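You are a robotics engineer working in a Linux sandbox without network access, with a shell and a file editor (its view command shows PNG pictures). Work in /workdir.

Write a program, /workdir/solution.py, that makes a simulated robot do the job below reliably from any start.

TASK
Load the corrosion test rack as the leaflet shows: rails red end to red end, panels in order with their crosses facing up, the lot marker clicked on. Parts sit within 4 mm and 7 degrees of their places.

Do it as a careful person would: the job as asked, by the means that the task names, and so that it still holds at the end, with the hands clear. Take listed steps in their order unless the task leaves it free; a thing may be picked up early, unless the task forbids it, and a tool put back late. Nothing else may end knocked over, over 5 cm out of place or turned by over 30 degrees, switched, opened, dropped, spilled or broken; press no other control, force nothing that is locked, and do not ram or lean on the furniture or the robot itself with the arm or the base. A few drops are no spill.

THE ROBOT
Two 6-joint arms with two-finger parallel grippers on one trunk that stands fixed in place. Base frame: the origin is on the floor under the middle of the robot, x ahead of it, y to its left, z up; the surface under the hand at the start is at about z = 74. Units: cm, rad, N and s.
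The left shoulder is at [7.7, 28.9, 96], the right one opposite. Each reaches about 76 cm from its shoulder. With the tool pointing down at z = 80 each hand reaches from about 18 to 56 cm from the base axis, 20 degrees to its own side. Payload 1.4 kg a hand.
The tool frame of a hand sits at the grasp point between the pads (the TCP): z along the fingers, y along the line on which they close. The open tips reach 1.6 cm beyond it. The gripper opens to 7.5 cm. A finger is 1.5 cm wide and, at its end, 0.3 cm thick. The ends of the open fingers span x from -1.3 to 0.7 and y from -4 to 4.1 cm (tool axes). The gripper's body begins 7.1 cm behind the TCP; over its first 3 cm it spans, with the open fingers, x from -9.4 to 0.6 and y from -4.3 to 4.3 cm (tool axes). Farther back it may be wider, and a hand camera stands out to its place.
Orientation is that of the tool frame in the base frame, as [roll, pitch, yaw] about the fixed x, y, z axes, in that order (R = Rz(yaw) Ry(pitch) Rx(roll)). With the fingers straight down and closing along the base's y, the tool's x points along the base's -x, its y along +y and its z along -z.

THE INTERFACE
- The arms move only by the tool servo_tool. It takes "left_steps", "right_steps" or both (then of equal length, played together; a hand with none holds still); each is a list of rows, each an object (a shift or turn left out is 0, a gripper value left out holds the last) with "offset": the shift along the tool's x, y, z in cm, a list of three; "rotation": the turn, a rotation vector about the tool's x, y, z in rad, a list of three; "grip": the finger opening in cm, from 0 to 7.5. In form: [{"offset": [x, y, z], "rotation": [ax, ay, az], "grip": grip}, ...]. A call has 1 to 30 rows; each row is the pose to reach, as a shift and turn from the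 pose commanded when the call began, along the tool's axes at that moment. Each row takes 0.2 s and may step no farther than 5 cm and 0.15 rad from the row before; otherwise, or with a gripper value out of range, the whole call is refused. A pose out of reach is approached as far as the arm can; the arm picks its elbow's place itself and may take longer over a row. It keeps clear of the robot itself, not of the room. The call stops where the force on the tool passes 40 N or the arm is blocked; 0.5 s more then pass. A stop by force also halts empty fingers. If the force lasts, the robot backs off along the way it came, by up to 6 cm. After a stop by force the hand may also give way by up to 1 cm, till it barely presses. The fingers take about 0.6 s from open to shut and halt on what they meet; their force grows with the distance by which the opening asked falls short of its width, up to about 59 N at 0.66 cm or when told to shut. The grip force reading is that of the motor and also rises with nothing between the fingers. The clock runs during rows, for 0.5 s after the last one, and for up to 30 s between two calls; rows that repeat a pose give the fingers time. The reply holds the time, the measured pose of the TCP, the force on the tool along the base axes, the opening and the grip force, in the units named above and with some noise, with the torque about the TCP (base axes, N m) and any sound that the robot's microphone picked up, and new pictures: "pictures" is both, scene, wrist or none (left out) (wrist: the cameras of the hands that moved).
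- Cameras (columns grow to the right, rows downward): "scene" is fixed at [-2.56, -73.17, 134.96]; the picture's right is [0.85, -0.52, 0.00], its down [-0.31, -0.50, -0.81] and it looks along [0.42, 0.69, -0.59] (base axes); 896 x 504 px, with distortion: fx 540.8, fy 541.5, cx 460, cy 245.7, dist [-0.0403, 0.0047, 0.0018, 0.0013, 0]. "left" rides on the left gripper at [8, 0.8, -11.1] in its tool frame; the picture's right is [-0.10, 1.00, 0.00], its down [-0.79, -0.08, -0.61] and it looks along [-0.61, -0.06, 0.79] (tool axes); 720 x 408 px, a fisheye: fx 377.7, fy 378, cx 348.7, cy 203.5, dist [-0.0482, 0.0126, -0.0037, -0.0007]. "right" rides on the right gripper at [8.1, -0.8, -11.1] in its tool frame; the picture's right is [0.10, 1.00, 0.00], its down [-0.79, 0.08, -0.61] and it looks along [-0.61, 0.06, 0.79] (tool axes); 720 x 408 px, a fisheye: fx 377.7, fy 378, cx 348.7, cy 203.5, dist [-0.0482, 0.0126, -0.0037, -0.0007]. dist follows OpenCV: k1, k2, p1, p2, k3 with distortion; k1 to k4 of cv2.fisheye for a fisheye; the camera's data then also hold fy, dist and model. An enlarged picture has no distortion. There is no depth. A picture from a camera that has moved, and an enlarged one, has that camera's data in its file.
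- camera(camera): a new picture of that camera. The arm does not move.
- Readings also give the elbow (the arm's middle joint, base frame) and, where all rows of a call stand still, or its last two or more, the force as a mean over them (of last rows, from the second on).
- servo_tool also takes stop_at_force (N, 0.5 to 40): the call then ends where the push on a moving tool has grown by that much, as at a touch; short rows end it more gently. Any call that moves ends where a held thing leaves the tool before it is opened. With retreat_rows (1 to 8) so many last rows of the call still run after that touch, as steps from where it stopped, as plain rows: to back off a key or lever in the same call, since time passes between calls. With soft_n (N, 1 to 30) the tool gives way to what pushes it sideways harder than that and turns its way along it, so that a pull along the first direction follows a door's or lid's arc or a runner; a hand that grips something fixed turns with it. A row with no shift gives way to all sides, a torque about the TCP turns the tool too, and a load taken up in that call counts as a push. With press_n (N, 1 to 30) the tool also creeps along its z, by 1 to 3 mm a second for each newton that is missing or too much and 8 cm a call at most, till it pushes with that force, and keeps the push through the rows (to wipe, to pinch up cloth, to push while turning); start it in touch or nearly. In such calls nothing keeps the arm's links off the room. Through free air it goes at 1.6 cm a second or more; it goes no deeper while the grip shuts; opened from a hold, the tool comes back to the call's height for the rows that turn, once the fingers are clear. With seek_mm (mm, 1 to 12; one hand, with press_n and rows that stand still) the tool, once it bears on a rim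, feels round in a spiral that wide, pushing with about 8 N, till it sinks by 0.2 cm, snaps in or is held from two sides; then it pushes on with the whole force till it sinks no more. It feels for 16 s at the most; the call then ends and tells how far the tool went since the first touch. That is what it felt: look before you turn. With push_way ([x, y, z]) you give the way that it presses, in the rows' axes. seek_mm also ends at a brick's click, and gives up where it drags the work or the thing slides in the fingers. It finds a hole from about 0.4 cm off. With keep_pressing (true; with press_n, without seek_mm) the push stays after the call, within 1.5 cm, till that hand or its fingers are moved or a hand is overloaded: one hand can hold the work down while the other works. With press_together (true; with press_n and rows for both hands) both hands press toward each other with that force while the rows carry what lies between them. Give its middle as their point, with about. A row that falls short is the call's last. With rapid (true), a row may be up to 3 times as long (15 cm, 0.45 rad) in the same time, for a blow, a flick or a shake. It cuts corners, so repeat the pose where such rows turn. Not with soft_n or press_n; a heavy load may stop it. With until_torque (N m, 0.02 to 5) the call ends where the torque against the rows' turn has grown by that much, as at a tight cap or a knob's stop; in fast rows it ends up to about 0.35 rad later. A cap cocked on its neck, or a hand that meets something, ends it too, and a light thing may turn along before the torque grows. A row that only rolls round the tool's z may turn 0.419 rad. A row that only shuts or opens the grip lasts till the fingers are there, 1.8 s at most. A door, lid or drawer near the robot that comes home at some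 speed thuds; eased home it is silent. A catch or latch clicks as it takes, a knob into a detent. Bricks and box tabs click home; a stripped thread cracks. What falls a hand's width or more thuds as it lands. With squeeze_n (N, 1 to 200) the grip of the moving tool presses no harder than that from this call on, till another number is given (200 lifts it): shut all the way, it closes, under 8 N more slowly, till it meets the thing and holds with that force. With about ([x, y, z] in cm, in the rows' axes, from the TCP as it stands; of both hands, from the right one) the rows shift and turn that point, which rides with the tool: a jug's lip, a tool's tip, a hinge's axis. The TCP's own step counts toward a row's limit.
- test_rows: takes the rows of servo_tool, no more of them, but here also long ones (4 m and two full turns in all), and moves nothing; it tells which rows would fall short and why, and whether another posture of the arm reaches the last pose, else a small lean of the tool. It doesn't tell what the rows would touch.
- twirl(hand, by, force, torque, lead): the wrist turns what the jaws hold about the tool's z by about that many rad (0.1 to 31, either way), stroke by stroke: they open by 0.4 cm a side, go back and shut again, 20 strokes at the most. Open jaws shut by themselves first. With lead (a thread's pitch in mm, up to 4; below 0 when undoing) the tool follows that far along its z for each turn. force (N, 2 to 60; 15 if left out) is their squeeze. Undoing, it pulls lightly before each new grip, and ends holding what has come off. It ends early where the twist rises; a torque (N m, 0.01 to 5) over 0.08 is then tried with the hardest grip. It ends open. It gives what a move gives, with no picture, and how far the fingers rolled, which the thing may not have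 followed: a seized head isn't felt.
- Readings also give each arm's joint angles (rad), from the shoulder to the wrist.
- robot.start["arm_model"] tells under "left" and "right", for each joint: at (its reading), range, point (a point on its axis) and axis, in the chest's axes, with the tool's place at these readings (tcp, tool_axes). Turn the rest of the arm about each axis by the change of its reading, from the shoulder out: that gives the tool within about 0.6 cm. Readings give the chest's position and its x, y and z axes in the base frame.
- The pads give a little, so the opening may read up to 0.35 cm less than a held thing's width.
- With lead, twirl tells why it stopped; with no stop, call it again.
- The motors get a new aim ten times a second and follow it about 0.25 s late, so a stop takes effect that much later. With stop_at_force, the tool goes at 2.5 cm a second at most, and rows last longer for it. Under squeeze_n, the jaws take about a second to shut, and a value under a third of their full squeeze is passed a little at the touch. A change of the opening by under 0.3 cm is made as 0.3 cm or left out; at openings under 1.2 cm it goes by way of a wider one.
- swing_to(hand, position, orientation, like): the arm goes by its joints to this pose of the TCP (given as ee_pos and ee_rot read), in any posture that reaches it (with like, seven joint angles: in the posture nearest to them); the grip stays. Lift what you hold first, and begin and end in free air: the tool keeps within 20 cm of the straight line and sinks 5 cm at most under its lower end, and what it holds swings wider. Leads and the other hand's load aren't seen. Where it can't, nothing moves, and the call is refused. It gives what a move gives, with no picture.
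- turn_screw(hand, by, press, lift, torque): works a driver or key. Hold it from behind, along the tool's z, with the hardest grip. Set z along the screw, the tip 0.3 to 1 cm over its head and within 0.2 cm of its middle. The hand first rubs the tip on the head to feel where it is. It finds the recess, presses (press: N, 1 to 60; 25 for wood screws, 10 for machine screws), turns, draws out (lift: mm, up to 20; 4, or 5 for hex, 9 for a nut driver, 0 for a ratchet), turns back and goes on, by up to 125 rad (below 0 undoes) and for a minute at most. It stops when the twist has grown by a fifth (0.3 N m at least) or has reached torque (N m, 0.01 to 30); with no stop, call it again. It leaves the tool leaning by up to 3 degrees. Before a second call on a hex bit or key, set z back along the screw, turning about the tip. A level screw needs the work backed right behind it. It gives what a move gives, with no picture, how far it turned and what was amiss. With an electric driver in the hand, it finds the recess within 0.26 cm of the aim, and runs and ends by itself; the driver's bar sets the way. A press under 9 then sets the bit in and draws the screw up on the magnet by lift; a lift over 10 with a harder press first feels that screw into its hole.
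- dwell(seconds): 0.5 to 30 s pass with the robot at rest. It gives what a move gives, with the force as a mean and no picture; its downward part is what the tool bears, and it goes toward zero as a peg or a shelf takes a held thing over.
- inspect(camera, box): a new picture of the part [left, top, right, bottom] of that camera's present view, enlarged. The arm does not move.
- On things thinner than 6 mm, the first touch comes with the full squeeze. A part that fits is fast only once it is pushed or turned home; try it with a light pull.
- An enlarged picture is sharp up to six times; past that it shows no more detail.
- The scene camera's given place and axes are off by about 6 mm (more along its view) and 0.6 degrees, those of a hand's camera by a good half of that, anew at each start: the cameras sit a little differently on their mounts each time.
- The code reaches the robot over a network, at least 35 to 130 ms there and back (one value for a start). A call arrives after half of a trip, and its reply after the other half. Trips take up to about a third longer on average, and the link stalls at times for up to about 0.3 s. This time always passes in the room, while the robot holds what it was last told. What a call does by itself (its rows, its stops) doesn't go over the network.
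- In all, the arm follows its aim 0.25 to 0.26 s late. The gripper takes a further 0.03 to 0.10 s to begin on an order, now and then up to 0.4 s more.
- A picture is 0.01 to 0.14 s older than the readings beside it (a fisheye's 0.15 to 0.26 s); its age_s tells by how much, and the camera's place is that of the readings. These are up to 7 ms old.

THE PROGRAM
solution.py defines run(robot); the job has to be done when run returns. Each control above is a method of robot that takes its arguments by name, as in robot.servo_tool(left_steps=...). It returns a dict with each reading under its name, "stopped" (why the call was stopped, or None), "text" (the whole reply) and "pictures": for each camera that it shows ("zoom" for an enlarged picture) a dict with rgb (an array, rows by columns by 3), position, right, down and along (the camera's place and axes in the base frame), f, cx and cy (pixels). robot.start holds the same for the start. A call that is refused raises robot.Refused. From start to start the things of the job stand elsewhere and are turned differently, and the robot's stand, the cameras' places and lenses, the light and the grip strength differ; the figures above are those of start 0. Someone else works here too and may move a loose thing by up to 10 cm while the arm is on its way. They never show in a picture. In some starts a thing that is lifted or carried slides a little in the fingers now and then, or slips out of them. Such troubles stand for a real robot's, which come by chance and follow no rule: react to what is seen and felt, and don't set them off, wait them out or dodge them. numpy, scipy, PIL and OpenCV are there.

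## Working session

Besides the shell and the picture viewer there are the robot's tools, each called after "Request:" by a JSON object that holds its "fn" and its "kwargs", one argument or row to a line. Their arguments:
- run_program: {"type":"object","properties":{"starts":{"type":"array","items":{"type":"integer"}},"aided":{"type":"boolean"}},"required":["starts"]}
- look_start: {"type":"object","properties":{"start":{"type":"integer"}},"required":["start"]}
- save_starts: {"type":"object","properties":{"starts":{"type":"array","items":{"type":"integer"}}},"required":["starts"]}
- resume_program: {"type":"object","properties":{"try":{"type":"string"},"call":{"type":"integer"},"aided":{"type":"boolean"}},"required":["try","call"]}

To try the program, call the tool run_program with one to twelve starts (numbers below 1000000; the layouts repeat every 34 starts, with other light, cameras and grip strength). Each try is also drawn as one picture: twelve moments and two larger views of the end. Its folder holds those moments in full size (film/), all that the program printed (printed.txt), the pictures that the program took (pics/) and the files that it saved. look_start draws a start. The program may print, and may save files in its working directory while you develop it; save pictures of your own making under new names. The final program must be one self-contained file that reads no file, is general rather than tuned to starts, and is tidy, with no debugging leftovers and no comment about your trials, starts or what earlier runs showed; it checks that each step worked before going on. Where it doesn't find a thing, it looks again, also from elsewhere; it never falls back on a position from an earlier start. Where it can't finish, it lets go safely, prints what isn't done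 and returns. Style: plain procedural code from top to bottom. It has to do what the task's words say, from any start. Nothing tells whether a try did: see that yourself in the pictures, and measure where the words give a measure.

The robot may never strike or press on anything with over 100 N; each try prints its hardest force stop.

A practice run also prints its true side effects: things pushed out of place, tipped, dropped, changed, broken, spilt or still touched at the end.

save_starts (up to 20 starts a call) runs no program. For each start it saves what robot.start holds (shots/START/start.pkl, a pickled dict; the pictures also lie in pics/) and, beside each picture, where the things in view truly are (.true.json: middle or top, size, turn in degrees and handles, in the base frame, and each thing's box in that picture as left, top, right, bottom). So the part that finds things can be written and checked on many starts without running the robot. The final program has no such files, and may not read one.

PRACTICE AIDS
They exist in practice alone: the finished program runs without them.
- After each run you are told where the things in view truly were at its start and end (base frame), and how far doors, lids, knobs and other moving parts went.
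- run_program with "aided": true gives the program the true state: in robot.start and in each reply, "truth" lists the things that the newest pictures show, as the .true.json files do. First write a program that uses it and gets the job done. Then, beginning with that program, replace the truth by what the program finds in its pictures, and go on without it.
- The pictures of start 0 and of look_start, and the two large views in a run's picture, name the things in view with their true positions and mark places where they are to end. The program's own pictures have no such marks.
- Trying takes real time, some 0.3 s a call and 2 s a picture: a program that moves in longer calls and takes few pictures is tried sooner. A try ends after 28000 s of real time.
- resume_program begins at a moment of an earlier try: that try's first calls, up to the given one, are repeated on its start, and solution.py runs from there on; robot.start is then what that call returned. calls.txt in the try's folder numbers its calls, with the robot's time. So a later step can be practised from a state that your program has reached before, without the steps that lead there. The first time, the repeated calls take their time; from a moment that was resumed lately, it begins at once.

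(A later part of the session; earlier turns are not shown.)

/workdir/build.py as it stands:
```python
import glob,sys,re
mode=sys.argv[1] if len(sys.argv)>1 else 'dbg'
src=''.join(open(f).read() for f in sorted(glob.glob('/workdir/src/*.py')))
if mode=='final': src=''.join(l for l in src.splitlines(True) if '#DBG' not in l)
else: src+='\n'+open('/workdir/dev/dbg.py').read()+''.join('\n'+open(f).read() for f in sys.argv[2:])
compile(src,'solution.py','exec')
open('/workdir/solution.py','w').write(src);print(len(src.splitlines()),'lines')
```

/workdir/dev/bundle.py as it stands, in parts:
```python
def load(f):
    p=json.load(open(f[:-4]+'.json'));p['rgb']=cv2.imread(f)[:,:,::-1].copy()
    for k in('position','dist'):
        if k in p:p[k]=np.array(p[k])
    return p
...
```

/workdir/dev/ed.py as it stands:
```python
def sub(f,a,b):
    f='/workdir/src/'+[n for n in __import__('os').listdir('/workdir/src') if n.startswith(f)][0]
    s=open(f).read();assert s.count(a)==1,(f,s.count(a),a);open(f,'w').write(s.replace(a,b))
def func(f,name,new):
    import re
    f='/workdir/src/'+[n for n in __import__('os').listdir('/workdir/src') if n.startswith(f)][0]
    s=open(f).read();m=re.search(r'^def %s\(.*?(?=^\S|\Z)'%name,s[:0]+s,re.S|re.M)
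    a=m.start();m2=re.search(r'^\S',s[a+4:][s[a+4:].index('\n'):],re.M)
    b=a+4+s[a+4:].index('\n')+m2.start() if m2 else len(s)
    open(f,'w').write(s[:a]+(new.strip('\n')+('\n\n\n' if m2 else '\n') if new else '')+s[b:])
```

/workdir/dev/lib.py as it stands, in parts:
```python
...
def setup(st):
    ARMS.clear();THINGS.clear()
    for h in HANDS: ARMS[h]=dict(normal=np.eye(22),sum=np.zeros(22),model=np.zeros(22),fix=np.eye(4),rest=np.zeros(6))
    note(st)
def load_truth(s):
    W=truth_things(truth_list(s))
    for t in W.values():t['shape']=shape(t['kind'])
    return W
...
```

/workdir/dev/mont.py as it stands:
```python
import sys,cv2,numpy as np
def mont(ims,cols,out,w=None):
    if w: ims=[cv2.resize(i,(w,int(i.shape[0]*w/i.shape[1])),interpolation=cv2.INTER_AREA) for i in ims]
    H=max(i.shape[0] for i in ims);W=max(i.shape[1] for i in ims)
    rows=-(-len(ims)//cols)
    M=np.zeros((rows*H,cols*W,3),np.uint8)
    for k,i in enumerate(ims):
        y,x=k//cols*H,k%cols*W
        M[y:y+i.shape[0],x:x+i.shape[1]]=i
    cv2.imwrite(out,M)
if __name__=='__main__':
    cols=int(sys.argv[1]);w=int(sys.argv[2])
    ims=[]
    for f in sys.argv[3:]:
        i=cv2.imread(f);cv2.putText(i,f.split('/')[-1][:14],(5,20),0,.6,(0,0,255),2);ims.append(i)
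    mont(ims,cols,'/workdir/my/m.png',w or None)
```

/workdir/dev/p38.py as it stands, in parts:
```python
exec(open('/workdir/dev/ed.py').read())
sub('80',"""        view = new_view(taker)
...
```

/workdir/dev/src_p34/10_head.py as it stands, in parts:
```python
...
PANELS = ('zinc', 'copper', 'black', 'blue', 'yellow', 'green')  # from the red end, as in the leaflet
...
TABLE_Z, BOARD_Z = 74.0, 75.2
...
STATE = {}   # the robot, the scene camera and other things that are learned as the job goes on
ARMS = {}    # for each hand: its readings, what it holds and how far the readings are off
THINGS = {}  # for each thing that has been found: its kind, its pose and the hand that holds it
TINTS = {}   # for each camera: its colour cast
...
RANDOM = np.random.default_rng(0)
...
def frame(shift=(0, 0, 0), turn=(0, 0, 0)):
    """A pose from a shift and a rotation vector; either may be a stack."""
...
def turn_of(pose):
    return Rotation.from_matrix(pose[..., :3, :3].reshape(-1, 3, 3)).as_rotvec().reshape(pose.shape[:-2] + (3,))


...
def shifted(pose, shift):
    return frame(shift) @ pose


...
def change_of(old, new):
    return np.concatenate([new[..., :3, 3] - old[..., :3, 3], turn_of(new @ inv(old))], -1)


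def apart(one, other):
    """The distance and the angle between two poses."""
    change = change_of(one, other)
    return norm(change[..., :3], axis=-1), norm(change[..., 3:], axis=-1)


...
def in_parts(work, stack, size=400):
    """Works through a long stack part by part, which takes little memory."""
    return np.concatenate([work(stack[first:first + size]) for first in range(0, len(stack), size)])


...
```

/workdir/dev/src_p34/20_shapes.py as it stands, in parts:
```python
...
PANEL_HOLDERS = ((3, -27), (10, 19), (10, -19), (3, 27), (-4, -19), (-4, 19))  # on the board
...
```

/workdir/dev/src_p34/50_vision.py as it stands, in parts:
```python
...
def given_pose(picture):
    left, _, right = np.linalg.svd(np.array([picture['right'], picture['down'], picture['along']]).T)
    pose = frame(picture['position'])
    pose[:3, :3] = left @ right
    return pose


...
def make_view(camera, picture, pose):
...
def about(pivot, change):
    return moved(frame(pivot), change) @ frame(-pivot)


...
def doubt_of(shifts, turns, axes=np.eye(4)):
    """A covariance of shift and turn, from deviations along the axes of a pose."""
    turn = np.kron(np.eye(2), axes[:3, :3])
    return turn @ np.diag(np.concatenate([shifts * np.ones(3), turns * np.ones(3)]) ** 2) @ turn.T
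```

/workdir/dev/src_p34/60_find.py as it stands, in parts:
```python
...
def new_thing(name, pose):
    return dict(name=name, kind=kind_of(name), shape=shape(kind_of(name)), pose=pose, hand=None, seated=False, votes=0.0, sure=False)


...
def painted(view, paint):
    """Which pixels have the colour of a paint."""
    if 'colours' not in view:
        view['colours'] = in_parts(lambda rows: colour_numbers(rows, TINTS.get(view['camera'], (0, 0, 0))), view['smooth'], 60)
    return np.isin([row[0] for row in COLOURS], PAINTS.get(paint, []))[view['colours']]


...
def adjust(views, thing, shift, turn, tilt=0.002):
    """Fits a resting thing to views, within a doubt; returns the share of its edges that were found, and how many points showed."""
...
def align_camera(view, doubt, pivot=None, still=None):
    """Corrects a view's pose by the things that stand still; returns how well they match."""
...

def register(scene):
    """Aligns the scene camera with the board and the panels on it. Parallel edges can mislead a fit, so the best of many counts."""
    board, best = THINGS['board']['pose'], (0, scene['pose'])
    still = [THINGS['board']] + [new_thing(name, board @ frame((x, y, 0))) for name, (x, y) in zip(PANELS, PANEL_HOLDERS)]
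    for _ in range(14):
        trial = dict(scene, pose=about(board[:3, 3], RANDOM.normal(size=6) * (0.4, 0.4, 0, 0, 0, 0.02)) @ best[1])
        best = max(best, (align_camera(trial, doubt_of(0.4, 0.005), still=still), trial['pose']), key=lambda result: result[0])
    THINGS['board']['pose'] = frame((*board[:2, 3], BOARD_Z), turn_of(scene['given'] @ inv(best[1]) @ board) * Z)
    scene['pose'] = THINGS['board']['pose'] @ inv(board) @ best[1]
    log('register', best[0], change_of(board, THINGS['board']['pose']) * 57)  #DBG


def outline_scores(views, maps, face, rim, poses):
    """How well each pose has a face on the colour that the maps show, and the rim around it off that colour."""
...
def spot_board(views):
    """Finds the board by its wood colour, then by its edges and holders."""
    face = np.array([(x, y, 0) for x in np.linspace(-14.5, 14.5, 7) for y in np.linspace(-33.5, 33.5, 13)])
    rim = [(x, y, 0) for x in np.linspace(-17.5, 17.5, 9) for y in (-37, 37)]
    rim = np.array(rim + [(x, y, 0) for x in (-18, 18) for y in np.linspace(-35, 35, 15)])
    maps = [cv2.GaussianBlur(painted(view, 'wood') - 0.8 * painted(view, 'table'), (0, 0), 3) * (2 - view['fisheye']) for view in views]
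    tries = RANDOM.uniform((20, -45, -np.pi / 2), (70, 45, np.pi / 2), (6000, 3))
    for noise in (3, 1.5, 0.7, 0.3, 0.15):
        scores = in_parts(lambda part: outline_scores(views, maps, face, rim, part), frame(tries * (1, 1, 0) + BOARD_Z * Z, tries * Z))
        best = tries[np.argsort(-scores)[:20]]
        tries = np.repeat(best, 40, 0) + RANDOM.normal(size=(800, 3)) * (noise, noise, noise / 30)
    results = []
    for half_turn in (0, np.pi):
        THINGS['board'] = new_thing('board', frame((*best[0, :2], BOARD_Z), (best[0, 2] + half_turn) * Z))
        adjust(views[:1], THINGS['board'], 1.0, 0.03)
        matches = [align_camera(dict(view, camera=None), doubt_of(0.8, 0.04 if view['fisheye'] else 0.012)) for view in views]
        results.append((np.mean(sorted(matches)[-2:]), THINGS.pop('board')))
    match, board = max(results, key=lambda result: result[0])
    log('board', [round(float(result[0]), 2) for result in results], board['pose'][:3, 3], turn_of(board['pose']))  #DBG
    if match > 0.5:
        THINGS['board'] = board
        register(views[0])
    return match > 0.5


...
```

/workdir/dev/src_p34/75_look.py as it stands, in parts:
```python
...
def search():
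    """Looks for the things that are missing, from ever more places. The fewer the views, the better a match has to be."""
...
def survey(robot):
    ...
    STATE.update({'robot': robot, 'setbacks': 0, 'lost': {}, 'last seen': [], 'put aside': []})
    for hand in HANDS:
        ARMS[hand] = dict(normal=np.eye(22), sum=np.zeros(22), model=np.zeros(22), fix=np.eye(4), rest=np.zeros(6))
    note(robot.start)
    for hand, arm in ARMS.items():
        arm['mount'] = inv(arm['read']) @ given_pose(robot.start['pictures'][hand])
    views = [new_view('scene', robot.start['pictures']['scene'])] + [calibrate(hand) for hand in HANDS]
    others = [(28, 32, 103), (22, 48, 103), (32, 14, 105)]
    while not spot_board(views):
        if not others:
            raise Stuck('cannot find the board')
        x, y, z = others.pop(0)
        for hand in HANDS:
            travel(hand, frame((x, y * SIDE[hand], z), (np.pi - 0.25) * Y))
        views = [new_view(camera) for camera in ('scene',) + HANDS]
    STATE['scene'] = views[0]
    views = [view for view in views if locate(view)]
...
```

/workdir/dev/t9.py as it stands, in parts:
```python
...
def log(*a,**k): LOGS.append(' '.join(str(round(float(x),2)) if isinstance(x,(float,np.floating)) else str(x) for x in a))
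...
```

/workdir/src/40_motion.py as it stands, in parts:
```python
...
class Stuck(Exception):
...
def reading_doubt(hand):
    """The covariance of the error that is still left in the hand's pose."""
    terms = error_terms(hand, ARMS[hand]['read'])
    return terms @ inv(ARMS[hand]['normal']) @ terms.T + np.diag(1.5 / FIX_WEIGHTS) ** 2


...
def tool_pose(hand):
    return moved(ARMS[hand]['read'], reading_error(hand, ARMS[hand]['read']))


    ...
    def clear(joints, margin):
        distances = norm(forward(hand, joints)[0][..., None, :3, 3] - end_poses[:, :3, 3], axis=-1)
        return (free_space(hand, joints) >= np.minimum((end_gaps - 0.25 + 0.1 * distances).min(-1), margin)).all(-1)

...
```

View /workdir/my/m.png

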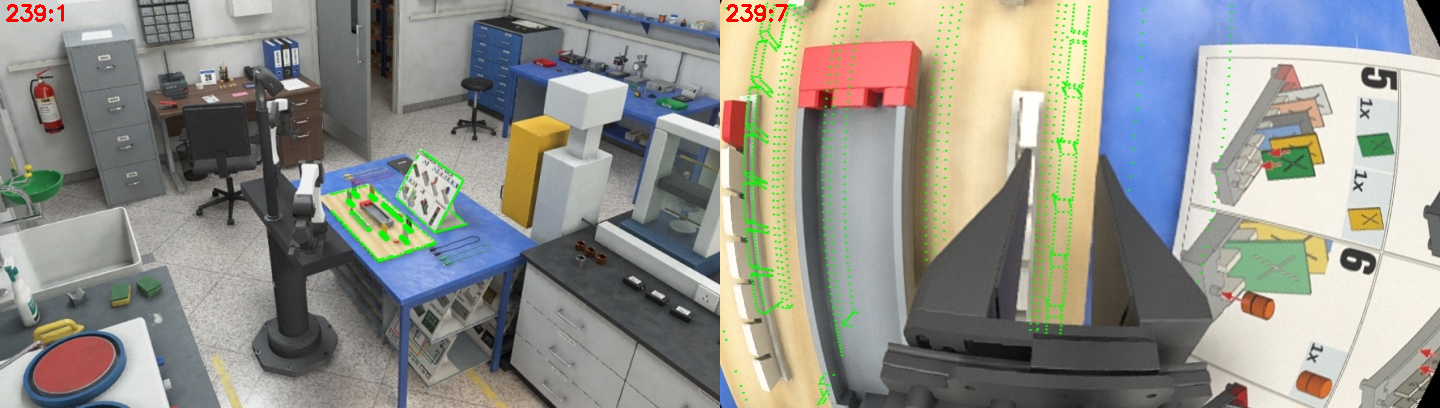

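```bash
cd /workdir && python3 - <<'EOF'
import glob,re,json,numpy as np
D={}
for f in sorted(glob.glob('runs/0[34]*_start*/log.txt')):
    d=f[:-7];s=int(d.split('start')[1][:-1])
    try:j=json.load(open(d+'pics/000_scene.json'))
    except Exception as e:continue
    L=open(f).read().split('STEP')[0].splitlines()
    b=[l for l in L if ' board [' in l and 'THING' not in l]
    if not b:continue
    B=np.array(re.findall(r'\[(.*?)\]',b[-1])[1].split(),float);p=np.array(j['position'] if 'position' in j else j['camera']['position'])
    o={}
    for h in('left','right'):
        c=[(float(l.split()[3]),np.array(l[l.index('[')+1:l.index(']')].split(),float)) for l in L if ' locate '+h in l][:3]
        if c:m,x=max(c,key=lambda c:c[0]);o[h]=(m,np.hypot(*x[:2]))
    D[s]=(s%34,np.linalg.norm(p-B),np.degrees(np.arcsin((p-B)[2]/np.linalg.norm(p-B))),len(b),o)
print(len(D),'dist',np.percentile([v[1] for v in D.values()],[0,25,50,75,90,100]).round())
for s,v in D.items():
    if v[1]>150 or v[3]>1 or any(m<0.55 or e>2.5 for m,e in v[4].values()):print(s,v[0],'d %.0f el %.0f tries %d'%v[1:4],{h:(m,round(float(e),1)) for h,(m,e) in v[4].items()})
import pickle
print(sorted((round(float(np.linalg.norm(np.array(pickle.load(open(f,'rb'))['pictures']['scene']['position'])-[45,-10,75]))),int(f.split('/')[1])) for f in glob.glob('shots/*/start.pkl'))[-14:])
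EOF
sed -n '/^def coarse_search/,$p' src/50_vision.py; cat dev/t9.py
```

```text
70 dist [ 85.  98. 115. 139. 170. 287.]
123 21 d 118 el 51 tries 1 {'left': (0.5, 2.0), 'right': (0.58, 0.2)}
71 3 d 175 el 44 tries 1 {'left': (0.61, 2.0), 'right': (0.59, 1.5)}
86 18 d 148 el 45 tries 1 {'left': (0.67, 0.7), 'right': (0.35, 3.1)}
88 20 d 177 el 33 tries 1 {'left': (0.67, 3.1), 'right': (0.66, 3.2)}
1 1 d 115 el 56 tries 1 {'left': (0.5, 1.8), 'right': (0.66, 1.2)}
13 13 d 147 el 48 tries 1 {'left': (0.0, 0.0), 'right': (0.68, 2.8)}
5 5 d 166 el 38 tries 1 {'left': (0.69, 1.0), 'right': (0.68, 1.3)}
8 8 d 156 el 50 tries 1 {'left': (0.59, 0.9), 'right': (0.68, 1.7)}
49 15 d 170 el 36 tries 1 {'left': (0.69, 1.5), 'right': (0.66, 0.4)}
105 3 d 172 el 50 tries 1 {'left': (0.65, 2.1), 'right': (0.56, 0.1)}
122 20 d 138 el 36 tries 1 {'left': (0.66, 3.1), 'right': (0.68, 3.1)}
136 0 d 96 el 44 tries 1 {'left': (0.35, 7.6), 'right': (0.72, 2.4)}
141 5 d 170 el 50 tries 1 {'left': (0.73, 1.4), 'right': (0.69, 1.2)}
154 18 d 148 el 50 tries 1 {'left': (0.7, 0.4), 'right': (0.37, 6.4)}
165 29 d 170 el 37 tries 1 {'left': (0.71, 3.6), 'right': (0.68, 2.7)}
210 6 d 125 el 28 tries 1 {'left': (0.66, 3.4), 'right': (0.67, 3.1)}
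228 24 d 108 el 51 tries 1 {'left': (0.58, 1.8), 'right': (0.53, 1.9)}
241 3 d 171 el 37 tries 1 {'left': (0.65, 0.4), 'right': (0.59, 2.2)}
267 29 d 166 el 40 tries 1 {'left': (0.71, 2.1), 'right': (0.71, 1.5)}
239 1 d 287 el 31 tries 2 {'left': (0.67, 6.1), 'right': (0.37, 1.1)}
244 6 d 169 el 49 tries 1 {'left': (0.68, 1.9), 'right': (0.64, 1.5)}
[(159, 1001), (168, 5), (168, 1045), (170, 29), (170, 1019), (173, 1034), (173, 1054), (174, 1022), (174, 1032), (175, 1024), (179, 49), (183, 1031), (217, 1055), (275, 1047)]
def coarse_search(view, points, normals, pivot, doubt):
    """The likeliest change within the doubt, from random tries on ever sharper edge maps."""
    some = RANDOM.permutation(len(points))[:400]
    pixels, motion = (values.astype(np.float32) for values in pixel_motion(view, points[some], pivot))
    across = np.einsum('ni,nij->nj', normals[some], motion)
    spread = np.sqrt(np.einsum('ni,ij,nj->n', across, doubt, across).mean())
    tries = RANDOM.multivariate_normal(np.zeros(6), doubt, int(np.clip(250 * spread, 500, 5000)))
    tries[0] = 0
    for blur in (12, 8, 5, 3, 2):
        if blur < max(0.8 * spread, 2.5):
            scores = in_parts(lambda part: edge_score(view, blur, pixels + np.tensordot(part, motion, (1, 2)), normals[some]).mean(1),
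                              tries.astype(np.float32))
            best = tries[np.argsort(-scores * (1 - 0.004 * np.einsum('ni,ij,nj->n', tries, inv(doubt), tries)))[:40]]
            near = inv(across.T @ across / len(some) / (0.35 * blur) ** 2 + 4 * inv(doubt))
            tries = np.vstack([best, np.repeat(best, 40, 0) + RANDOM.multivariate_normal(np.zeros(6), (near + near.T) / 2, 1600)])
    return tries[0]


def settle(seen, count, pivot, doubt, change):
    """Draws a change to the nearest edges. Gives it with the edges found for each of the movers, and the doubt that is left."""
    for width in (3, 2, 1.4, 1):
        terms = []
        for view, points, normals, owners in seen:
            pixels, motion = pixel_motion(view, apply(about(pivot, change), points), pivot + change[:3])
            reach = width * (1 if view['dist'].any() else np.sqrt(width))
            terms.append((np.einsum('ni,nij->nj', normals, motion), *edge_peaks(view, pixels, normals, int(3 * reach + 1)), reach, owners))
        step = np.zeros(6)
        for _ in range(4):
            normal, found = 15 * inv(doubt), np.zeros(count)
            pull = -normal @ change
            for across, places, clarity, reach, owners in terms:
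                match = clarity * np.exp(-0.5 * ((places - (across @ step)[:, None]) / reach) ** 2)
                total = match.sum(1)
                normal = normal + across.T * (total / (total + 0.2)) @ across
                pull = pull + across.T @ ((match * places).sum(1) / (total + 0.2))
                found += np.bincount(owners, match.max(1), count)
            step = np.linalg.solve(normal, pull)
        change = change + step
    return change, found, 15 * inv(normal)


def fit(views, movers, pivot, doubt):
    """The motion that lays the movers' edges on those in the views.

    Also gives, for each mover, the share of its edges that were found and how many points showed,
    and the doubt (a covariance of shift and turn about the pivot) that is left."""
    seen = [(view, *visible_edges(view, movers)) for view in views]
    seen = [entry for entry in seen if len(entry[1]) > 5]
    if not seen:
        return np.eye(4), np.zeros(len(movers)), np.zeros(len(movers)), doubt
    leads = sorted({0, int(np.argmax([len(entry[1]) for entry in seen]))})
    results = [settle(seen, len(movers), pivot, doubt, coarse_search(*seen[lead][:3], pivot, doubt)) for lead in leads]
    change, found, left = max(results, key=lambda result: result[1].sum())
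    motion = about(pivot, change)
    counts = sum(np.bincount(owners, 1 - 0.8 * washed_out(view, project(view, apply(motion, points))), len(movers))
                 for view, points, _, owners in seen)
    return motion, np.minimum(found / np.maximum(counts, 1), 1), counts, left


def doubt_of(shifts, turns, axes=np.eye(4)):
    """A covariance of shift and turn, from deviations along the axes of a pose."""
    turn = np.kron(np.eye(2), axes[:3, :3])
    return turn @ np.diag(np.concatenate([shifts * np.ones(3), turns * np.ones(3)]) ** 2) @ turn.T
exec(open('/workdir/dev/lib.py').read())
cv2.setNumThreads(1)
LOGS=[]
def log(*a,**k): LOGS.append(' '.join(str(round(float(x),2)) if isinstance(x,(float,np.floating)) else str(x) for x in a))
def last(w): return [l for l in LOGS if l.startswith(w)][-1]
for s in map(int,sys.argv[2:]):
    t0=time.time();LOGS.clear();TINTS.clear();st=pickle.load(open(f'shots/{s}/start.pkl','rb'));setup(st);W=load_truth(s)
    STATE.update({'lost':{}})
    for h,arm in ARMS.items(): arm['mount']=inv(arm['read'])@given_pose(st['pictures'][h])
    V=[make_view(c,st['pictures'][c],given_pose(st['pictures'][c])) for c in('scene','left','right')]
    if not spot_board(V):print(s,'NO BOARD',LOGS);continue
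    out=[LOGS[0].split(']')[0][6:]];S=W['board']['pose']@inv(THINGS['board']['pose']);out.append('b%.1f'%apart(W['board']['pose'],THINGS['board']['pose'])[0])
    STATE['scene']=V[0]
    V=[v for v in V if locate(v)];out.append('v%d t%d'%(len(V),len(TINTS)))
    spot_leaflet(V);out.append('leaf'+last('leaflet').split()[1]+('/%.1f'%apart(S@THINGS['leaflet']['pose'],W['leaflet']['pose'])[0] if any('leaflet' in t['name'] for t in truth_list(s)) else ''))
    if 'L' not in sys.argv[1]:
      spot_missing(V,0.9)
      for n in('base',)+RAILS+PANELS+('marker',):
        if n not in THINGS:out.append('MISSING-'+n);continue
        t=THINGS[n];read_marks(V,t);P=S@t['pose'];c=lambda p:apply(p,[t['shape']['points'].mean(0)])[0]
        Q=min((W[m]['pose'] for m in(RAILS if n in RAILS else [n]) if m in W),key=lambda q:norm(c(q)-c(P)),default=np.eye(4))
        d=norm(c(P)-c(Q));a=np.degrees(apart(P,Q)[1] if n!='marker' else np.arccos(P[:3,2]@Q[:3,2]))
        if d>.5 or (a>4 and n!='marker' and (t['sure'] or t['kind']!='panel')):out.append('%s:%.1f/%.0f%s'%(n,d,a,'' if t.get('sure',True) else '?'))
    print(s,*out,'%.0fs'%(time.time()-t0),flush=True)
    if 'v' in sys.argv[1]:print(*LOGS,sep='\n');mont([draw(v) for v in V],2,'my/m.png')
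```

```bash
cd /workdir && cp -r src dev/src_p38 && sed -n '/^def robot_bodies/,/^def project/p;/^def scene_of/,/^def visible_edges/p' src/50_vision.py; sed -n '/^def adjust/,/^def fit_at_rest/p;/^def spot_leaflet/,$p' src/60_find.py; ls shots | tr '\n' ' '
```

```text
def robot_bodies():
    """The robot as it hides things from a camera."""
    bodies = [dict(name='robot', shape=shape('chest'), pose=np.eye(4), camera='')]
    for hand in HANDS:
        tool, opening = tool_pose(hand), ARMS[hand]['opening']
        bodies.append(dict(name=hand + ' fingers', shape=shape('fingers', round(opening, 2)), pose=tool, camera=hand))
        bodies.append(dict(name='robot', shape=shape('palm', round(opening, 1)), pose=tool, camera=hand))
        joints = [arm_axis(hand) - 10 * Z, *forward(hand, solve(hand, tool)[0])[1][:4], apply(tool, [(-TOOL_OFFSET, 0, -12)])[0]]
        for a, b, length, radius in zip(joints, joints[1:], (10, 26, 25, 7, 5), (5, 5, 4.5, 4.5, 3.5)):
            way = unit(b - a)
            pose = from_axes(unit(np.cross(way, (1, 2, 3))), way, a)
            bodies.append(dict(name='robot', shape=shape('link', length, radius), pose=pose, camera=hand))
    return bodies


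def make_view(camera, picture, pose):
    rgb = np.ascontiguousarray(picture['rgb'])
    zoomed = not picture.get('model')
    return dict(camera=camera, rgb=rgb, smooth=cv2.GaussianBlur(rgb.astype(np.float32), (0, 0), 0.7), size=np.array(rgb.shape[1::-1]),
                focal=np.array([picture['f'], picture.get('fy', picture['f'])]),
                centre=np.array([picture['cx'], picture['cy']]) - 0.5 * zoomed,
                dist=np.zeros(5) if zoomed else np.array(picture['dist'], float),
                fisheye=picture.get('model') == 'fisheye', pose=pose, given=given_pose(picture), robot=robot_bodies(), maps={}, located=False)


def project(view, points):
def scene_of(view, movers=()):
    """All bodies in a view, beginning with the movers."""
    names = [body['name'] for body in movers]
    return list(movers) + [body for body in list(THINGS.values()) + view['robot'] if body['name'] not in names]


def visible_edges(view, movers):
def adjust(views, thing, shift, turn, tilt=0.002):
    """Fits a resting thing to views, within a doubt; returns the share of its edges that were found, and how many points showed."""
    group = [thing] + [dict(part, pose=thing['pose'] @ part['seat']) for part in THINGS.values() if part['seated'] and thing['kind'] == 'base']
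    doubt = doubt_of(np.array([shift, shift, max(0.03, 3 * tilt)]), np.array([tilt, tilt, turn]))
    motion, found, counts, _ = fit(views, group, middle_of(thing), doubt)
    thing['pose'] = motion @ thing['pose']
    return found @ counts / max(counts.sum(), 25), counts.sum()


def fit_at_rest(views, thing, may_lean=True):
def spot_leaflet(views):
    """Finds where the leaflet stands, so that the arms keep clear of it, and tells whether it showed well."""
    face = np.array([(0.551 * z, y, z) for z in np.linspace(0.7, 25.8, 8) for y in np.linspace(-20.3, 20.3, 12)])
    rim = np.array([(0.551 * z, y, z) for z in np.linspace(0, 20, 8) for y in (-22, 22)] + [(-1, y, 0) for y in np.linspace(-20, 20, 20)])
    maps = [cv2.GaussianBlur(painted(view, 'paper') - 1.0 * (painted(view, 'table') | painted(view, 'wood')), (0, 0), 2) for view in views]
    tries = RANDOM.uniform((16, -20, -0.35), (32, 20, 0.35), (3000, 3))
    for noise in (1.5, 0.7, 0.3, 0.15):
        poses = THINGS['board']['pose'] @ frame(tries * (1, 1, 0) + (TABLE_Z - BOARD_Z) * Z, tries * Z)
        best = np.argsort(-in_parts(lambda part: outline_scores(views, maps, face, rim, part), poses))[:20]
        tries = np.repeat(tries[best], 30, 0) + RANDOM.normal(size=(600, 3)) * (noise, noise, noise / 20)
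    results = []
    for aside in (0, -3, 3, -6, 6):
        leaflet = new_thing('leaflet', poses[best[0]] @ frame(aside * Y))
        results.append(([adjust(views, leaflet, shift, shift / 25)[0] for shift in (1.2, 0.4)][-1], leaflet))
    match, THINGS['leaflet'] = max(results, key=lambda result: result[0])
    log('leaflet', match, (inv(THINGS['board']['pose']) @ THINGS['leaflet']['pose'])[:3, 3], turn_of(THINGS['leaflet']['pose']))  #DBG
    return match > 0.55
0 1 10 1000 1001 1002 1003 1004 1005 1006 1007 1008 1009 1010 1011 1012 1013 1014 1015 1016 1017 1018 1019 1020 1021 1022 1023 1024 1025 1026 1027 1028 1029 1030 1031 1032 1033 1034 1035 1036 1037 1038 1039 1040 1041 1042 1043 1044 1045 1046 1047 1048 1049 1050 1051 1052 1053 1054 1055 1056 1057 1058 11 12 13 14 15 16 17 18 19 2 20 21 22 23 24 25 26 27 28 29 3 30 31 32 33 35 4 45 49 5 55 6 7 8 9 
```

```bash
cd /workdir && cat > dev/p39.py <<'EOF'
exec(open('/workdir/dev/ed.py').read())
func('60','register','''
def full_board():
    """The board with the panels in their holders."""
    board = THINGS['board']
    return [board] + [new_thing(name, board['pose'] @ frame((x, y, 0))) for name, (x, y) in zip(PANELS, PANEL_HOLDERS)]


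def register(scene):
    """Aligns the scene camera with the board and the panels on it. Parallel edges can mislead a fit, so the best of many counts."""
    board, best = THINGS['board']['pose'], (0, scene['pose'])
    for _ in range(14):
        trial = dict(scene, pose=about(board[:3, 3], RANDOM.normal(size=6) * (0.4, 0.4, 0, 0, 0, 0.02)) @ best[1])
        best = max(best, (align_camera(trial, doubt_of(0.4, 0.005), still=full_board()), trial['pose']), key=lambda result: result[0])
    THINGS['board']['pose'] = frame((*board[:2, 3], BOARD_Z), turn_of(scene['given'] @ inv(best[1]) @ board) * Z)
    scene['pose'] = THINGS['board']['pose'] @ inv(board) @ best[1]
    log('register', best[0], change_of(board, THINGS['board']['pose']) * 57)  #DBG


def scene_error(scene):
    """How far the scene camera may misjudge the place of the board; from afar that is several cm."""
    sight = scene['given'][:3, 3] - THINGS['board']['pose'][:3, 3]
    return 0.008 * sight @ sight / sight[2]


def anchor(scene, views):
    """Shifts the board and the scene camera to where the hands see the board, and tells whether one of them does."""
    spread = scene_error(scene)
    for guess in [0 * X, *RANDOM.normal(size=(15, 3)) * (spread, spread, 0)]:
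        errors = []
        for view in views:
            tool = tool_pose(view['camera'])
            trial = dict(view, pose=shifted(view['pose'], guess), robot=[dict(body, pose=shifted(body['pose'], guess)) for body in view['robot']])
            match = align_camera(trial, 1.5 * reading_doubt(view['camera']), tool[:3, 3] + guess, full_board())
            log('anchor', view['camera'], match, guess, (trial['pose'] @ inv(view['pose']) @ tool - tool)[:3, 3])  #DBG
            if match > 0.55:
                errors.append((trial['pose'] @ inv(view['pose']) @ tool - tool)[:3, 3] * (1, 1, 0))
        if errors:
            for body in (scene, THINGS['board']):
                body['pose'] = shifted(body['pose'], -sum(errors) / (len(errors) + 0.7 / spread ** 2))
            return True
    return False
''')
sub('60',"""        adjust(views[:1], THINGS['board'], 1.0, 0.03)
""","""        adjust(views[:1], THINGS['board'], max(1, scene_error(views[0]) / 2), 0.03)
""")
sub('60',"""    if match > 0.5:
        THINGS['board'] = board
        register(views[0])
    return match > 0.5
""","""    THINGS['board'] = board
    register(views[0])
    return match > 0.35 and anchor(views[0], views[1:])
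""")
EOF
python3 dev/p39.py; cat > dev/t28.py <<'EOF'
exec(open('/workdir/dev/lib.py').read())
cv2.setNumThreads(1)
LOGS=[]
def log(*a,**k): LOGS.append(a)
for s in sys.argv[1:]:
    t0=time.time();LOGS.clear();TINTS.clear();st=pickle.load(open(f'shots/{s}/start.pkl','rb'));setup(st);W=load_truth(s)
    STATE.update({'lost':{}})
    for h,arm in ARMS.items(): arm['mount']=inv(arm['read'])@given_pose(st['pictures'][h])
    V=[make_view(c,st['pictures'][c],given_pose(st['pictures'][c])) for c in('scene','left','right')]
    a0=anchor
    def anchor(sc,vs):
        global before;before=THINGS['board']['pose'].copy();return a0(sc,vs)
    ok=spot_board(V);anchor=a0;A=[l for l in LOGS if l[0]=='anchor']
    print(s,ok,LOGS[0][1],'sig %.1f'%scene_error(V[0]),'err %.1f>%.1f'%(apart(W['board']['pose'],before)[0],apart(W['board']['pose'],THINGS['board']['pose'])[0]),'n',len(A)//2,[round(float(l[2]),2) for l in A[-2:]],'%.0fs'%(time.time()-t0),flush=True)
EOF
cat > /tmp/ss.txt <<'EOF'
EOF
```

```text
(no output)
```

Request:
{"fn": "save_starts", "kwargs": {
  "starts": [239,88,165,210,122]
}}

```text
shots/239: start.pkl, pics/000_scene.true.json, pics/000_right.true.json, pics/000_left.true.json
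shots/88: start.pkl, pics/000_scene.true.json, pics/000_right.true.json, pics/000_left.true.json
shots/165: start.pkl, pics/000_scene.true.json, pics/000_right.true.json, pics/000_left.true.json
shots/210: start.pkl, pics/000_scene.true.json, pics/000_right.true.json, pics/000_left.true.json
shots/122: start.pkl, pics/000_scene.true.json, pics/000_right.true.json, pics/000_left.true.json
```

```bash
cd /workdir && (OMP_NUM_THREADS=1 python3 dev/t28.py 239 88 165 210 122 1047 1055 1031 $(seq 1000 1024) > /tmp/a1.txt 2>&1 &) ; OMP_NUM_THREADS=1 timeout 570 python3 dev/t28.py $(seq 1025 1030) $(seq 1032 1046) $(seq 1048 1054) 1056 1057 1058 13 18 1 > /tmp/a2.txt 2>&1; sleep 5; head -8 /tmp/a1.txt; cat /tmp/a1.txt /tmp/a2.txt | python3 -c "
import sys,re,numpy as np
E=[]
for l in sys.stdin:
    m=re.search(r'sig (\S+) err (\S+)>(\S+) n (\d+)',l)
    if not m: print(l.strip());continue
    s,a,b,n=map(float,m.groups());E.append((s,a,b))
    if 'False' in l or b>1.5 or n>1:print(l.strip())
E=np.array(E);print(len(E),'rms',np.sqrt((E**2).mean(0)),'max',E.max(0))"
```

```text
239 True [0.47, 0.34] sig 4.4 err 7.1>0.9 n 1 [0.76, 0.36] 3s
88 True [0.61, 0.36] sig 2.5 err 2.8>0.4 n 1 [0.75, 0.74] 3s
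165 True [0.67, 0.37] sig 2.2 err 2.9>0.9 n 1 [0.78, 0.73] 4s
210 True [0.56, 0.34] sig 2.2 err 4.0>0.4 n 1 [0.73, 0.75] 4s
122 True [0.64, 0.36] sig 1.8 err 3.0>0.5 n 1 [0.76, 0.75] 3s
1047 True [0.65, 0.32] sig 4.1 err 1.7>0.3 n 1 [0.74, 0.75] 3s
1055 True [0.65, 0.34] sig 3.1 err 1.9>0.4 n 1 [0.74, 0.77] 4s
1031 True [0.63, 0.37] sig 2.4 err 2.7>0.2 n 1 [0.74, 0.7] 4s
67 rms [1.71868572 1.75618311 0.50534457] max [4.4 7.1 1.1]
```

```bash
cd /workdir && sed -e "s/^for s in sys.argv\[1:\]:/for s,k in [(s,k) for s in sys.argv[1:] for k in range(8)]:/" -e "s/    V=\[make_view/    st['pictures']['scene']['position']=np.array(st['pictures']['scene']['position'])+(8 if s!='239' else 4)*np.array([np.cos(k*.785),np.sin(k*.785),0])\n    V=[make_view/" dev/t28.py > dev/t29.py; (python3 dev/t29.py 1047 > /tmp/a1.txt 2>&1 &); python3 dev/t29.py 239 1055; cat /tmp/a1.txt; python3 build.py dbg
```

```text
239 True [0.48, 0.34] sig 4.3 err 9.0>0.8 n 4 [0.76, 0.36] 11s
239 True [0.46, 0.32] sig 4.3 err 10.7>0.8 n 4 [0.75, 0.42] 13s
239 True [0.36, 0.33] sig 4.3 err 10.9>0.4 n 5 [0.76, 0.74] 12s
239 False [0.34, 0.33] sig 4.5 err 10.9>9.2 n 0 [] 6s
239 False [0.33, 0.36] sig 4.4 err 8.6>8.6 n 16 [0.17, 0.25] 28s
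239 True [0.57, 0.33] sig 4.5 err 3.7>0.8 n 1 [0.75, 0.49] 4s
239 True [0.61, 0.31] sig 4.4 err 3.4>0.4 n 1 [0.76, 0.75] 4s
239 True [0.42, 0.32] sig 4.4 err 6.4>1.0 n 1 [0.75, 0.36] 4s
1055 True [0.47, 0.35] sig 3.0 err 7.3>0.7 n 4 [0.73, 0.3] 5s
1055 True [0.53, 0.34] sig 3.2 err 8.8>0.4 n 2 [0.73, 0.36] 4s
1055 True [0.49, 0.33] sig 3.3 err 9.7>0.5 n 7 [0.73, 0.34] 6s
1055 False [0.44, 0.33] sig 3.1 err 9.8>9.8 n 16 [0.3, 0.34] 10s
1055 True [0.47, 0.3] sig 3.2 err 9.1>1.2 n 1 [0.69, 0.26] 3s
1055 True [0.45, 0.31] sig 3.0 err 7.7>0.7 n 1 [0.74, 0.27] 3s
1055 True [0.54, 0.31] sig 2.9 err 6.3>0.1 n 1 [0.73, 0.77] 4s
1055 True [0.46, 0.33] sig 2.9 err 6.2>0.6 n 1 [0.74, 0.29] 4s
1047 True [0.35, 0.48] sig 4.0 err 6.2>6.0 n 1 [0.29, 0.58] 8s
1047 True [0.41, 0.43] sig 4.2 err 5.7>6.1 n 2 [0.26, 0.58] 9s
1047 True [0.41, 0.4] sig 4.2 err 7.2>0.7 n 1 [0.29, 0.74] 9s
1047 True [0.53, 0.48] sig 4.3 err 6.4>0.1 n 1 [0.74, 0.76] 7s
1047 False [0.33, 0.29] sig 4.1 err 6.4>6.6 n 0 [] 6s
1047 True [0.38, 0.31] sig 4.1 err 7.7>0.7 n 1 [0.73, 0.32] 8s
1047 True [0.44, 0.31] sig 4.0 err 8.8>1.3 n 1 [0.31, 0.63] 7s
1047 True [0.45, 0.38] sig 3.9 err 9.4>0.9 n 6 [0.61, 0.29] 17s
2479 lines
```

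```bash
cd /workdir && cat > dev/p40.py <<'EOF'
exec(open('/workdir/dev/ed.py').read())
sub('60','''"""Aligns the scene camera with the board and the panels on it. Parallel edges can mislead a fit, so the best of many counts."""''',
'''"""Aligns the scene camera with the board and the panels on it, and returns how well they match.

    Parallel edges can mislead a fit, so the best of many counts."""''')
sub('60',"""    log('register', best[0], change_of(board, THINGS['board']['pose']) * 57)  #DBG
""","""    return best[0]
""")
func('60','scene_error','''
def scene_error(scene):
    """How far the scene camera may misjudge a place on the table; from afar that is several cm."""
    sight = scene['given'][:3, 3] - (45, 0, BOARD_Z)
    return 0.008 * sight @ sight / sight[2]
''')
sub('60',"def anchor(scene, views):","def anchor(scene, views, least):")
sub('60',"            if match > 0.55:\n                errors","            if match > least:\n                errors")
func('60','spot_board','''
def spot_board(views, least):
    """Finds the board: in the scene camera by its wood colour, then by its edges and holders, and last in a hand's camera."""
    face = np.array([(x, y, 0) for x in np.linspace(-14.5, 14.5, 7) for y in np.linspace(-33.5, 33.5, 13)])
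    rim = [(x, y, 0) for x in np.linspace(-17.5, 17.5, 9) for y in (-37, 37)]
    rim = np.array(rim + [(x, y, 0) for x in (-18, 18) for y in np.linspace(-35, 35, 15)])
    maps = [cv2.GaussianBlur(painted(view, 'wood') - 0.8 * painted(view, 'table'), (0, 0), blur) * weight
            for view, (blur, weight) in zip(views, [(2, 2)] + 2 * [(8 * scene_error(views[0]), 0.5)])]
    tries = RANDOM.uniform((20, -45, -np.pi / 2), (70, 45, np.pi / 2), (6000, 3))
    for noise in (3, 1.5, 0.7, 0.3, 0.15):
        scores = in_parts(lambda part: outline_scores(views, maps, face, rim, part), frame(tries * (1, 1, 0) + BOARD_Z * Z, tries * Z))
        best = tries[np.argsort(-scores)[:20]]
        tries = np.repeat(best, 40, 0) + RANDOM.normal(size=(800, 3)) * (noise, noise, noise / 30)
    results = []
    for half_turn in (0, np.pi):
        scene, THINGS['board'] = dict(views[0]), new_thing('board', frame((*best[0, :2], BOARD_Z), (best[0, 2] + half_turn) * Z))
        adjust([scene], THINGS['board'], 1.0, 0.03)
        results.append((register(scene), scene, THINGS['board']))
    log('board', [round(float(result[0]), 2) for result in results], best[0])  #DBG
    for _, views[0], THINGS['board'] in sorted(results, key=lambda result: -result[0]):
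        if anchor(views[0], views[1:], least):
            return True
    return False
''')
sub('75',"    while not spot_board(views):","    while not spot_board(views, 0.51 + 0.05 * len(others)):")
EOF
python3 dev/p40.py; sed -i -e 's/def anchor(sc,vs):/def anchor(sc,vs,l):/' -e 's/a0(sc,vs)/a0(sc,vs,l)/' -e 's/spot_board(V)/spot_board(V,0.66)/' dev/t28.py dev/t29.py dev/t9.py; (python3 dev/t29.py 1047 > /tmp/a1.txt 2>&1 &); python3 dev/t29.py 239 1055; sleep 15; cat /tmp/a1.txt
```

```text
239 True [0.62, 0.53] sig 4.5 err 9.0>0.4 n 2 [0.75, 0.75] 8s
239 True [0.57, 0.58] sig 4.5 err 10.8>0.5 n 26 [0.75, 0.4] 41s
239 False [0.6, 0.41] sig 4.5 err 10.8>10.8 n 32 [0.25, 0.3] 51s
239 True [0.57, 0.48] sig 4.5 err 9.2>0.5 n 3 [0.75, 0.34] 11s
239 True [0.59, 0.53] sig 4.6 err 6.6>0.6 n 3 [0.75, 0.34] 11s
239 True [0.62, 0.58] sig 4.7 err 3.8>0.3 n 1 [0.76, 0.76] 8s
239 True [0.64, 0.59] sig 4.7 err 3.3>0.4 n 1 [0.75, 0.76] 4s
239 True [0.62, 0.59] sig 4.6 err 6.4>0.9 n 2 [0.75, 0.31] 4s
1055 True [0.65, 0.39] sig 2.8 err 7.3>0.8 n 1 [0.73, 0.33] 3s
1055 True [0.66, 0.39] sig 3.0 err 8.8>0.6 n 11 [0.74, 0.76] 8s
1055 True [0.68, 0.35] sig 3.1 err 9.7>0.5 n 16 [0.73, 0.35] 11s
1055 True [0.71, 0.5] sig 3.1 err 9.7>0.5 n 11 [0.73, 0.36] 8s
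1055 True [0.74, 0.62] sig 3.0 err 9.1>0.9 n 1 [0.74, 0.24] 3s
1055 True [0.72, 0.37] sig 2.8 err 7.6>0.9 n 1 [0.74, 0.24] 3s
1055 True [0.7, 0.62] sig 2.7 err 6.3>0.0 n 1 [0.72, 0.75] 3s
1055 True [0.69, 0.34] sig 2.7 err 6.2>0.4 n 1 [0.73, 0.72] 4s
1047 False [0.67, 0.67] sig 3.7 err 10.0>10.0 n 32 [0.36, 0.33] 48s
1047 True [0.65, 0.65] sig 3.9 err 9.0>0.4 n 18 [0.73, 0.74] 31s
1047 True [0.7, 0.69] sig 4.0 err 7.2>0.2 n 1 [0.74, 0.73] 9s
1047 True [0.73, 0.7] sig 4.1 err 6.4>0.1 n 1 [0.74, 0.77] 8s
1047 True [0.67, 0.61] sig 4.0 err 6.6>0.1 n 1 [0.73, 0.75] 7s
1047 True [0.62, 0.59] sig 3.8 err 7.7>0.5 n 1 [0.75, 0.73] 8s
1047 True [0.65, 0.36] sig 3.7 err 8.9>0.9 n 1 [0.33, 0.75] 8s
1047 True [0.68, 0.65] sig 3.7 err 10.0>0.5 n 3 [0.74, 0.74] 10s
```

```bash
cd /workdir && (OMP_NUM_THREADS=1 python3 dev/t28.py 239 88 165 210 122 1047 1055 1031 $(seq 1000 1024) $(seq 2 17) > /tmp/a1.txt 2>&1 &) ; OMP_NUM_THREADS=1 timeout 570 python3 dev/t28.py $(seq 1025 1030) $(seq 1032 1046) $(seq 1048 1054) 1056 1057 1058 0 1 $(seq 18 33) > /tmp/a2.txt 2>&1; sleep 10; cat /tmp/a1.txt /tmp/a2.txt | python3 -c "
import sys,re,numpy as np
E=[]
for l in sys.stdin:
    m=re.search(r'\[(\S+), (\S+)\] sig (\S+) err (\S+)>(\S+) n (\d+) \[(\S+), (\S+)\]',l)
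    if not m: print(l.strip());continue
    p,q,s,a,b,n,u,v=map(float,m.groups());E.append((s,a,b,max(p,q),abs(p-q),max(u,v)))
    if 'False' in l or b>1.5 or n>1 or abs(p-q)<0.08:print(l.strip())
E=np.array(E);print(len(E),'rms',np.sqrt((E**2).mean(0)).round(2),'max',E.max(0),'min',E.min(0))"
```

```text
239 True [0.61, 0.44] sig 4.6 err 7.1>0.4 n 2 [0.75, 0.76] 4s
1047 True [0.73, 0.69] sig 3.9 err 1.7>0.3 n 1 [0.75, 0.74] 3s
1011 True [0.73, 0.65] sig 3.8 err 1.9>0.4 n 1 [0.75, 0.78] 3s
1040 True [0.67, 0.6] sig 1.1 err 0.1>0.2 n 1 [0.77, 0.76] 4s
98 rms [1.71 1.6  0.52 0.74 0.24 0.76] max [4.6  7.1  1.1  0.83 0.48 0.82] min [0.8  0.1  0.1  0.61 0.04 0.66]
```

```bash
cd /workdir && ls src dev | head -80 && wc -l src/*.py && python3 build.py dbg && wc -l solution.py && cat build.py
```

```text
dev:
a1.py
a2.py
acc.py
bundle.py
c1.py
c2.py
c3.py
c4.py
cal1.py
cal2.py
cal3.py
cal4.py
cal5.py
cal6.py
cal7.py
dbg.py
drop.py
e1.py
e2.py
e3.py
ed.py
eng0.py
explib.py
explib2.py
geom.py
hs.py
kin.py
ld.py
lib.py
mock0.py
mont.py
o1.py
p1.py
p10.py
p11.py
p12.py
p13.py
p14.py
p15.py
p16.py
p17.py
p18.py
p19.py
p2.py
p20.py
p21.py
p22.py
p23.py
p24.py
p25.py
p26.py
p27.py
p28.py
p29.py
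p3.py
p30.py
p31.py
p32.py
p33.py
p34.py
p35.py
p36.py
p37.py
p38.py
p39.py
p4.py
p40.py
p5.py
p6.py
p7.py
p8.py
p9.py
route2.py
rs.py
short.py
slab.py
src_p20
src_p24
src_p26
    91 src/10_head.py
   120 src/20_shapes.py
   162 src/30_arm.py
   262 src/40_motion.py
   236 src/50_vision.py
   452 src/60_find.py
   379 src/70_plan.py
   305 src/75_look.py
   425 src/80_job.py
  2432 total
2481 lines
2481 solution.py
import glob,sys,re
mode=sys.argv[1] if len(sys.argv)>1 else 'dbg'
src=''.join(open(f).read() for f in sorted(glob.glob('/workdir/src/*.py')))
if mode=='final': src=''.join(l for l in src.splitlines(True) if '#DBG' not in l)
else: src+='\n'+open('/workdir/dev/dbg.py').read()+''.join('\n'+open(f).read() for f in sys.argv[2:])
compile(src,'solution.py','exec')
open('/workdir/solution.py','w').write(src);print(len(src.splitlines()),'lines')
```

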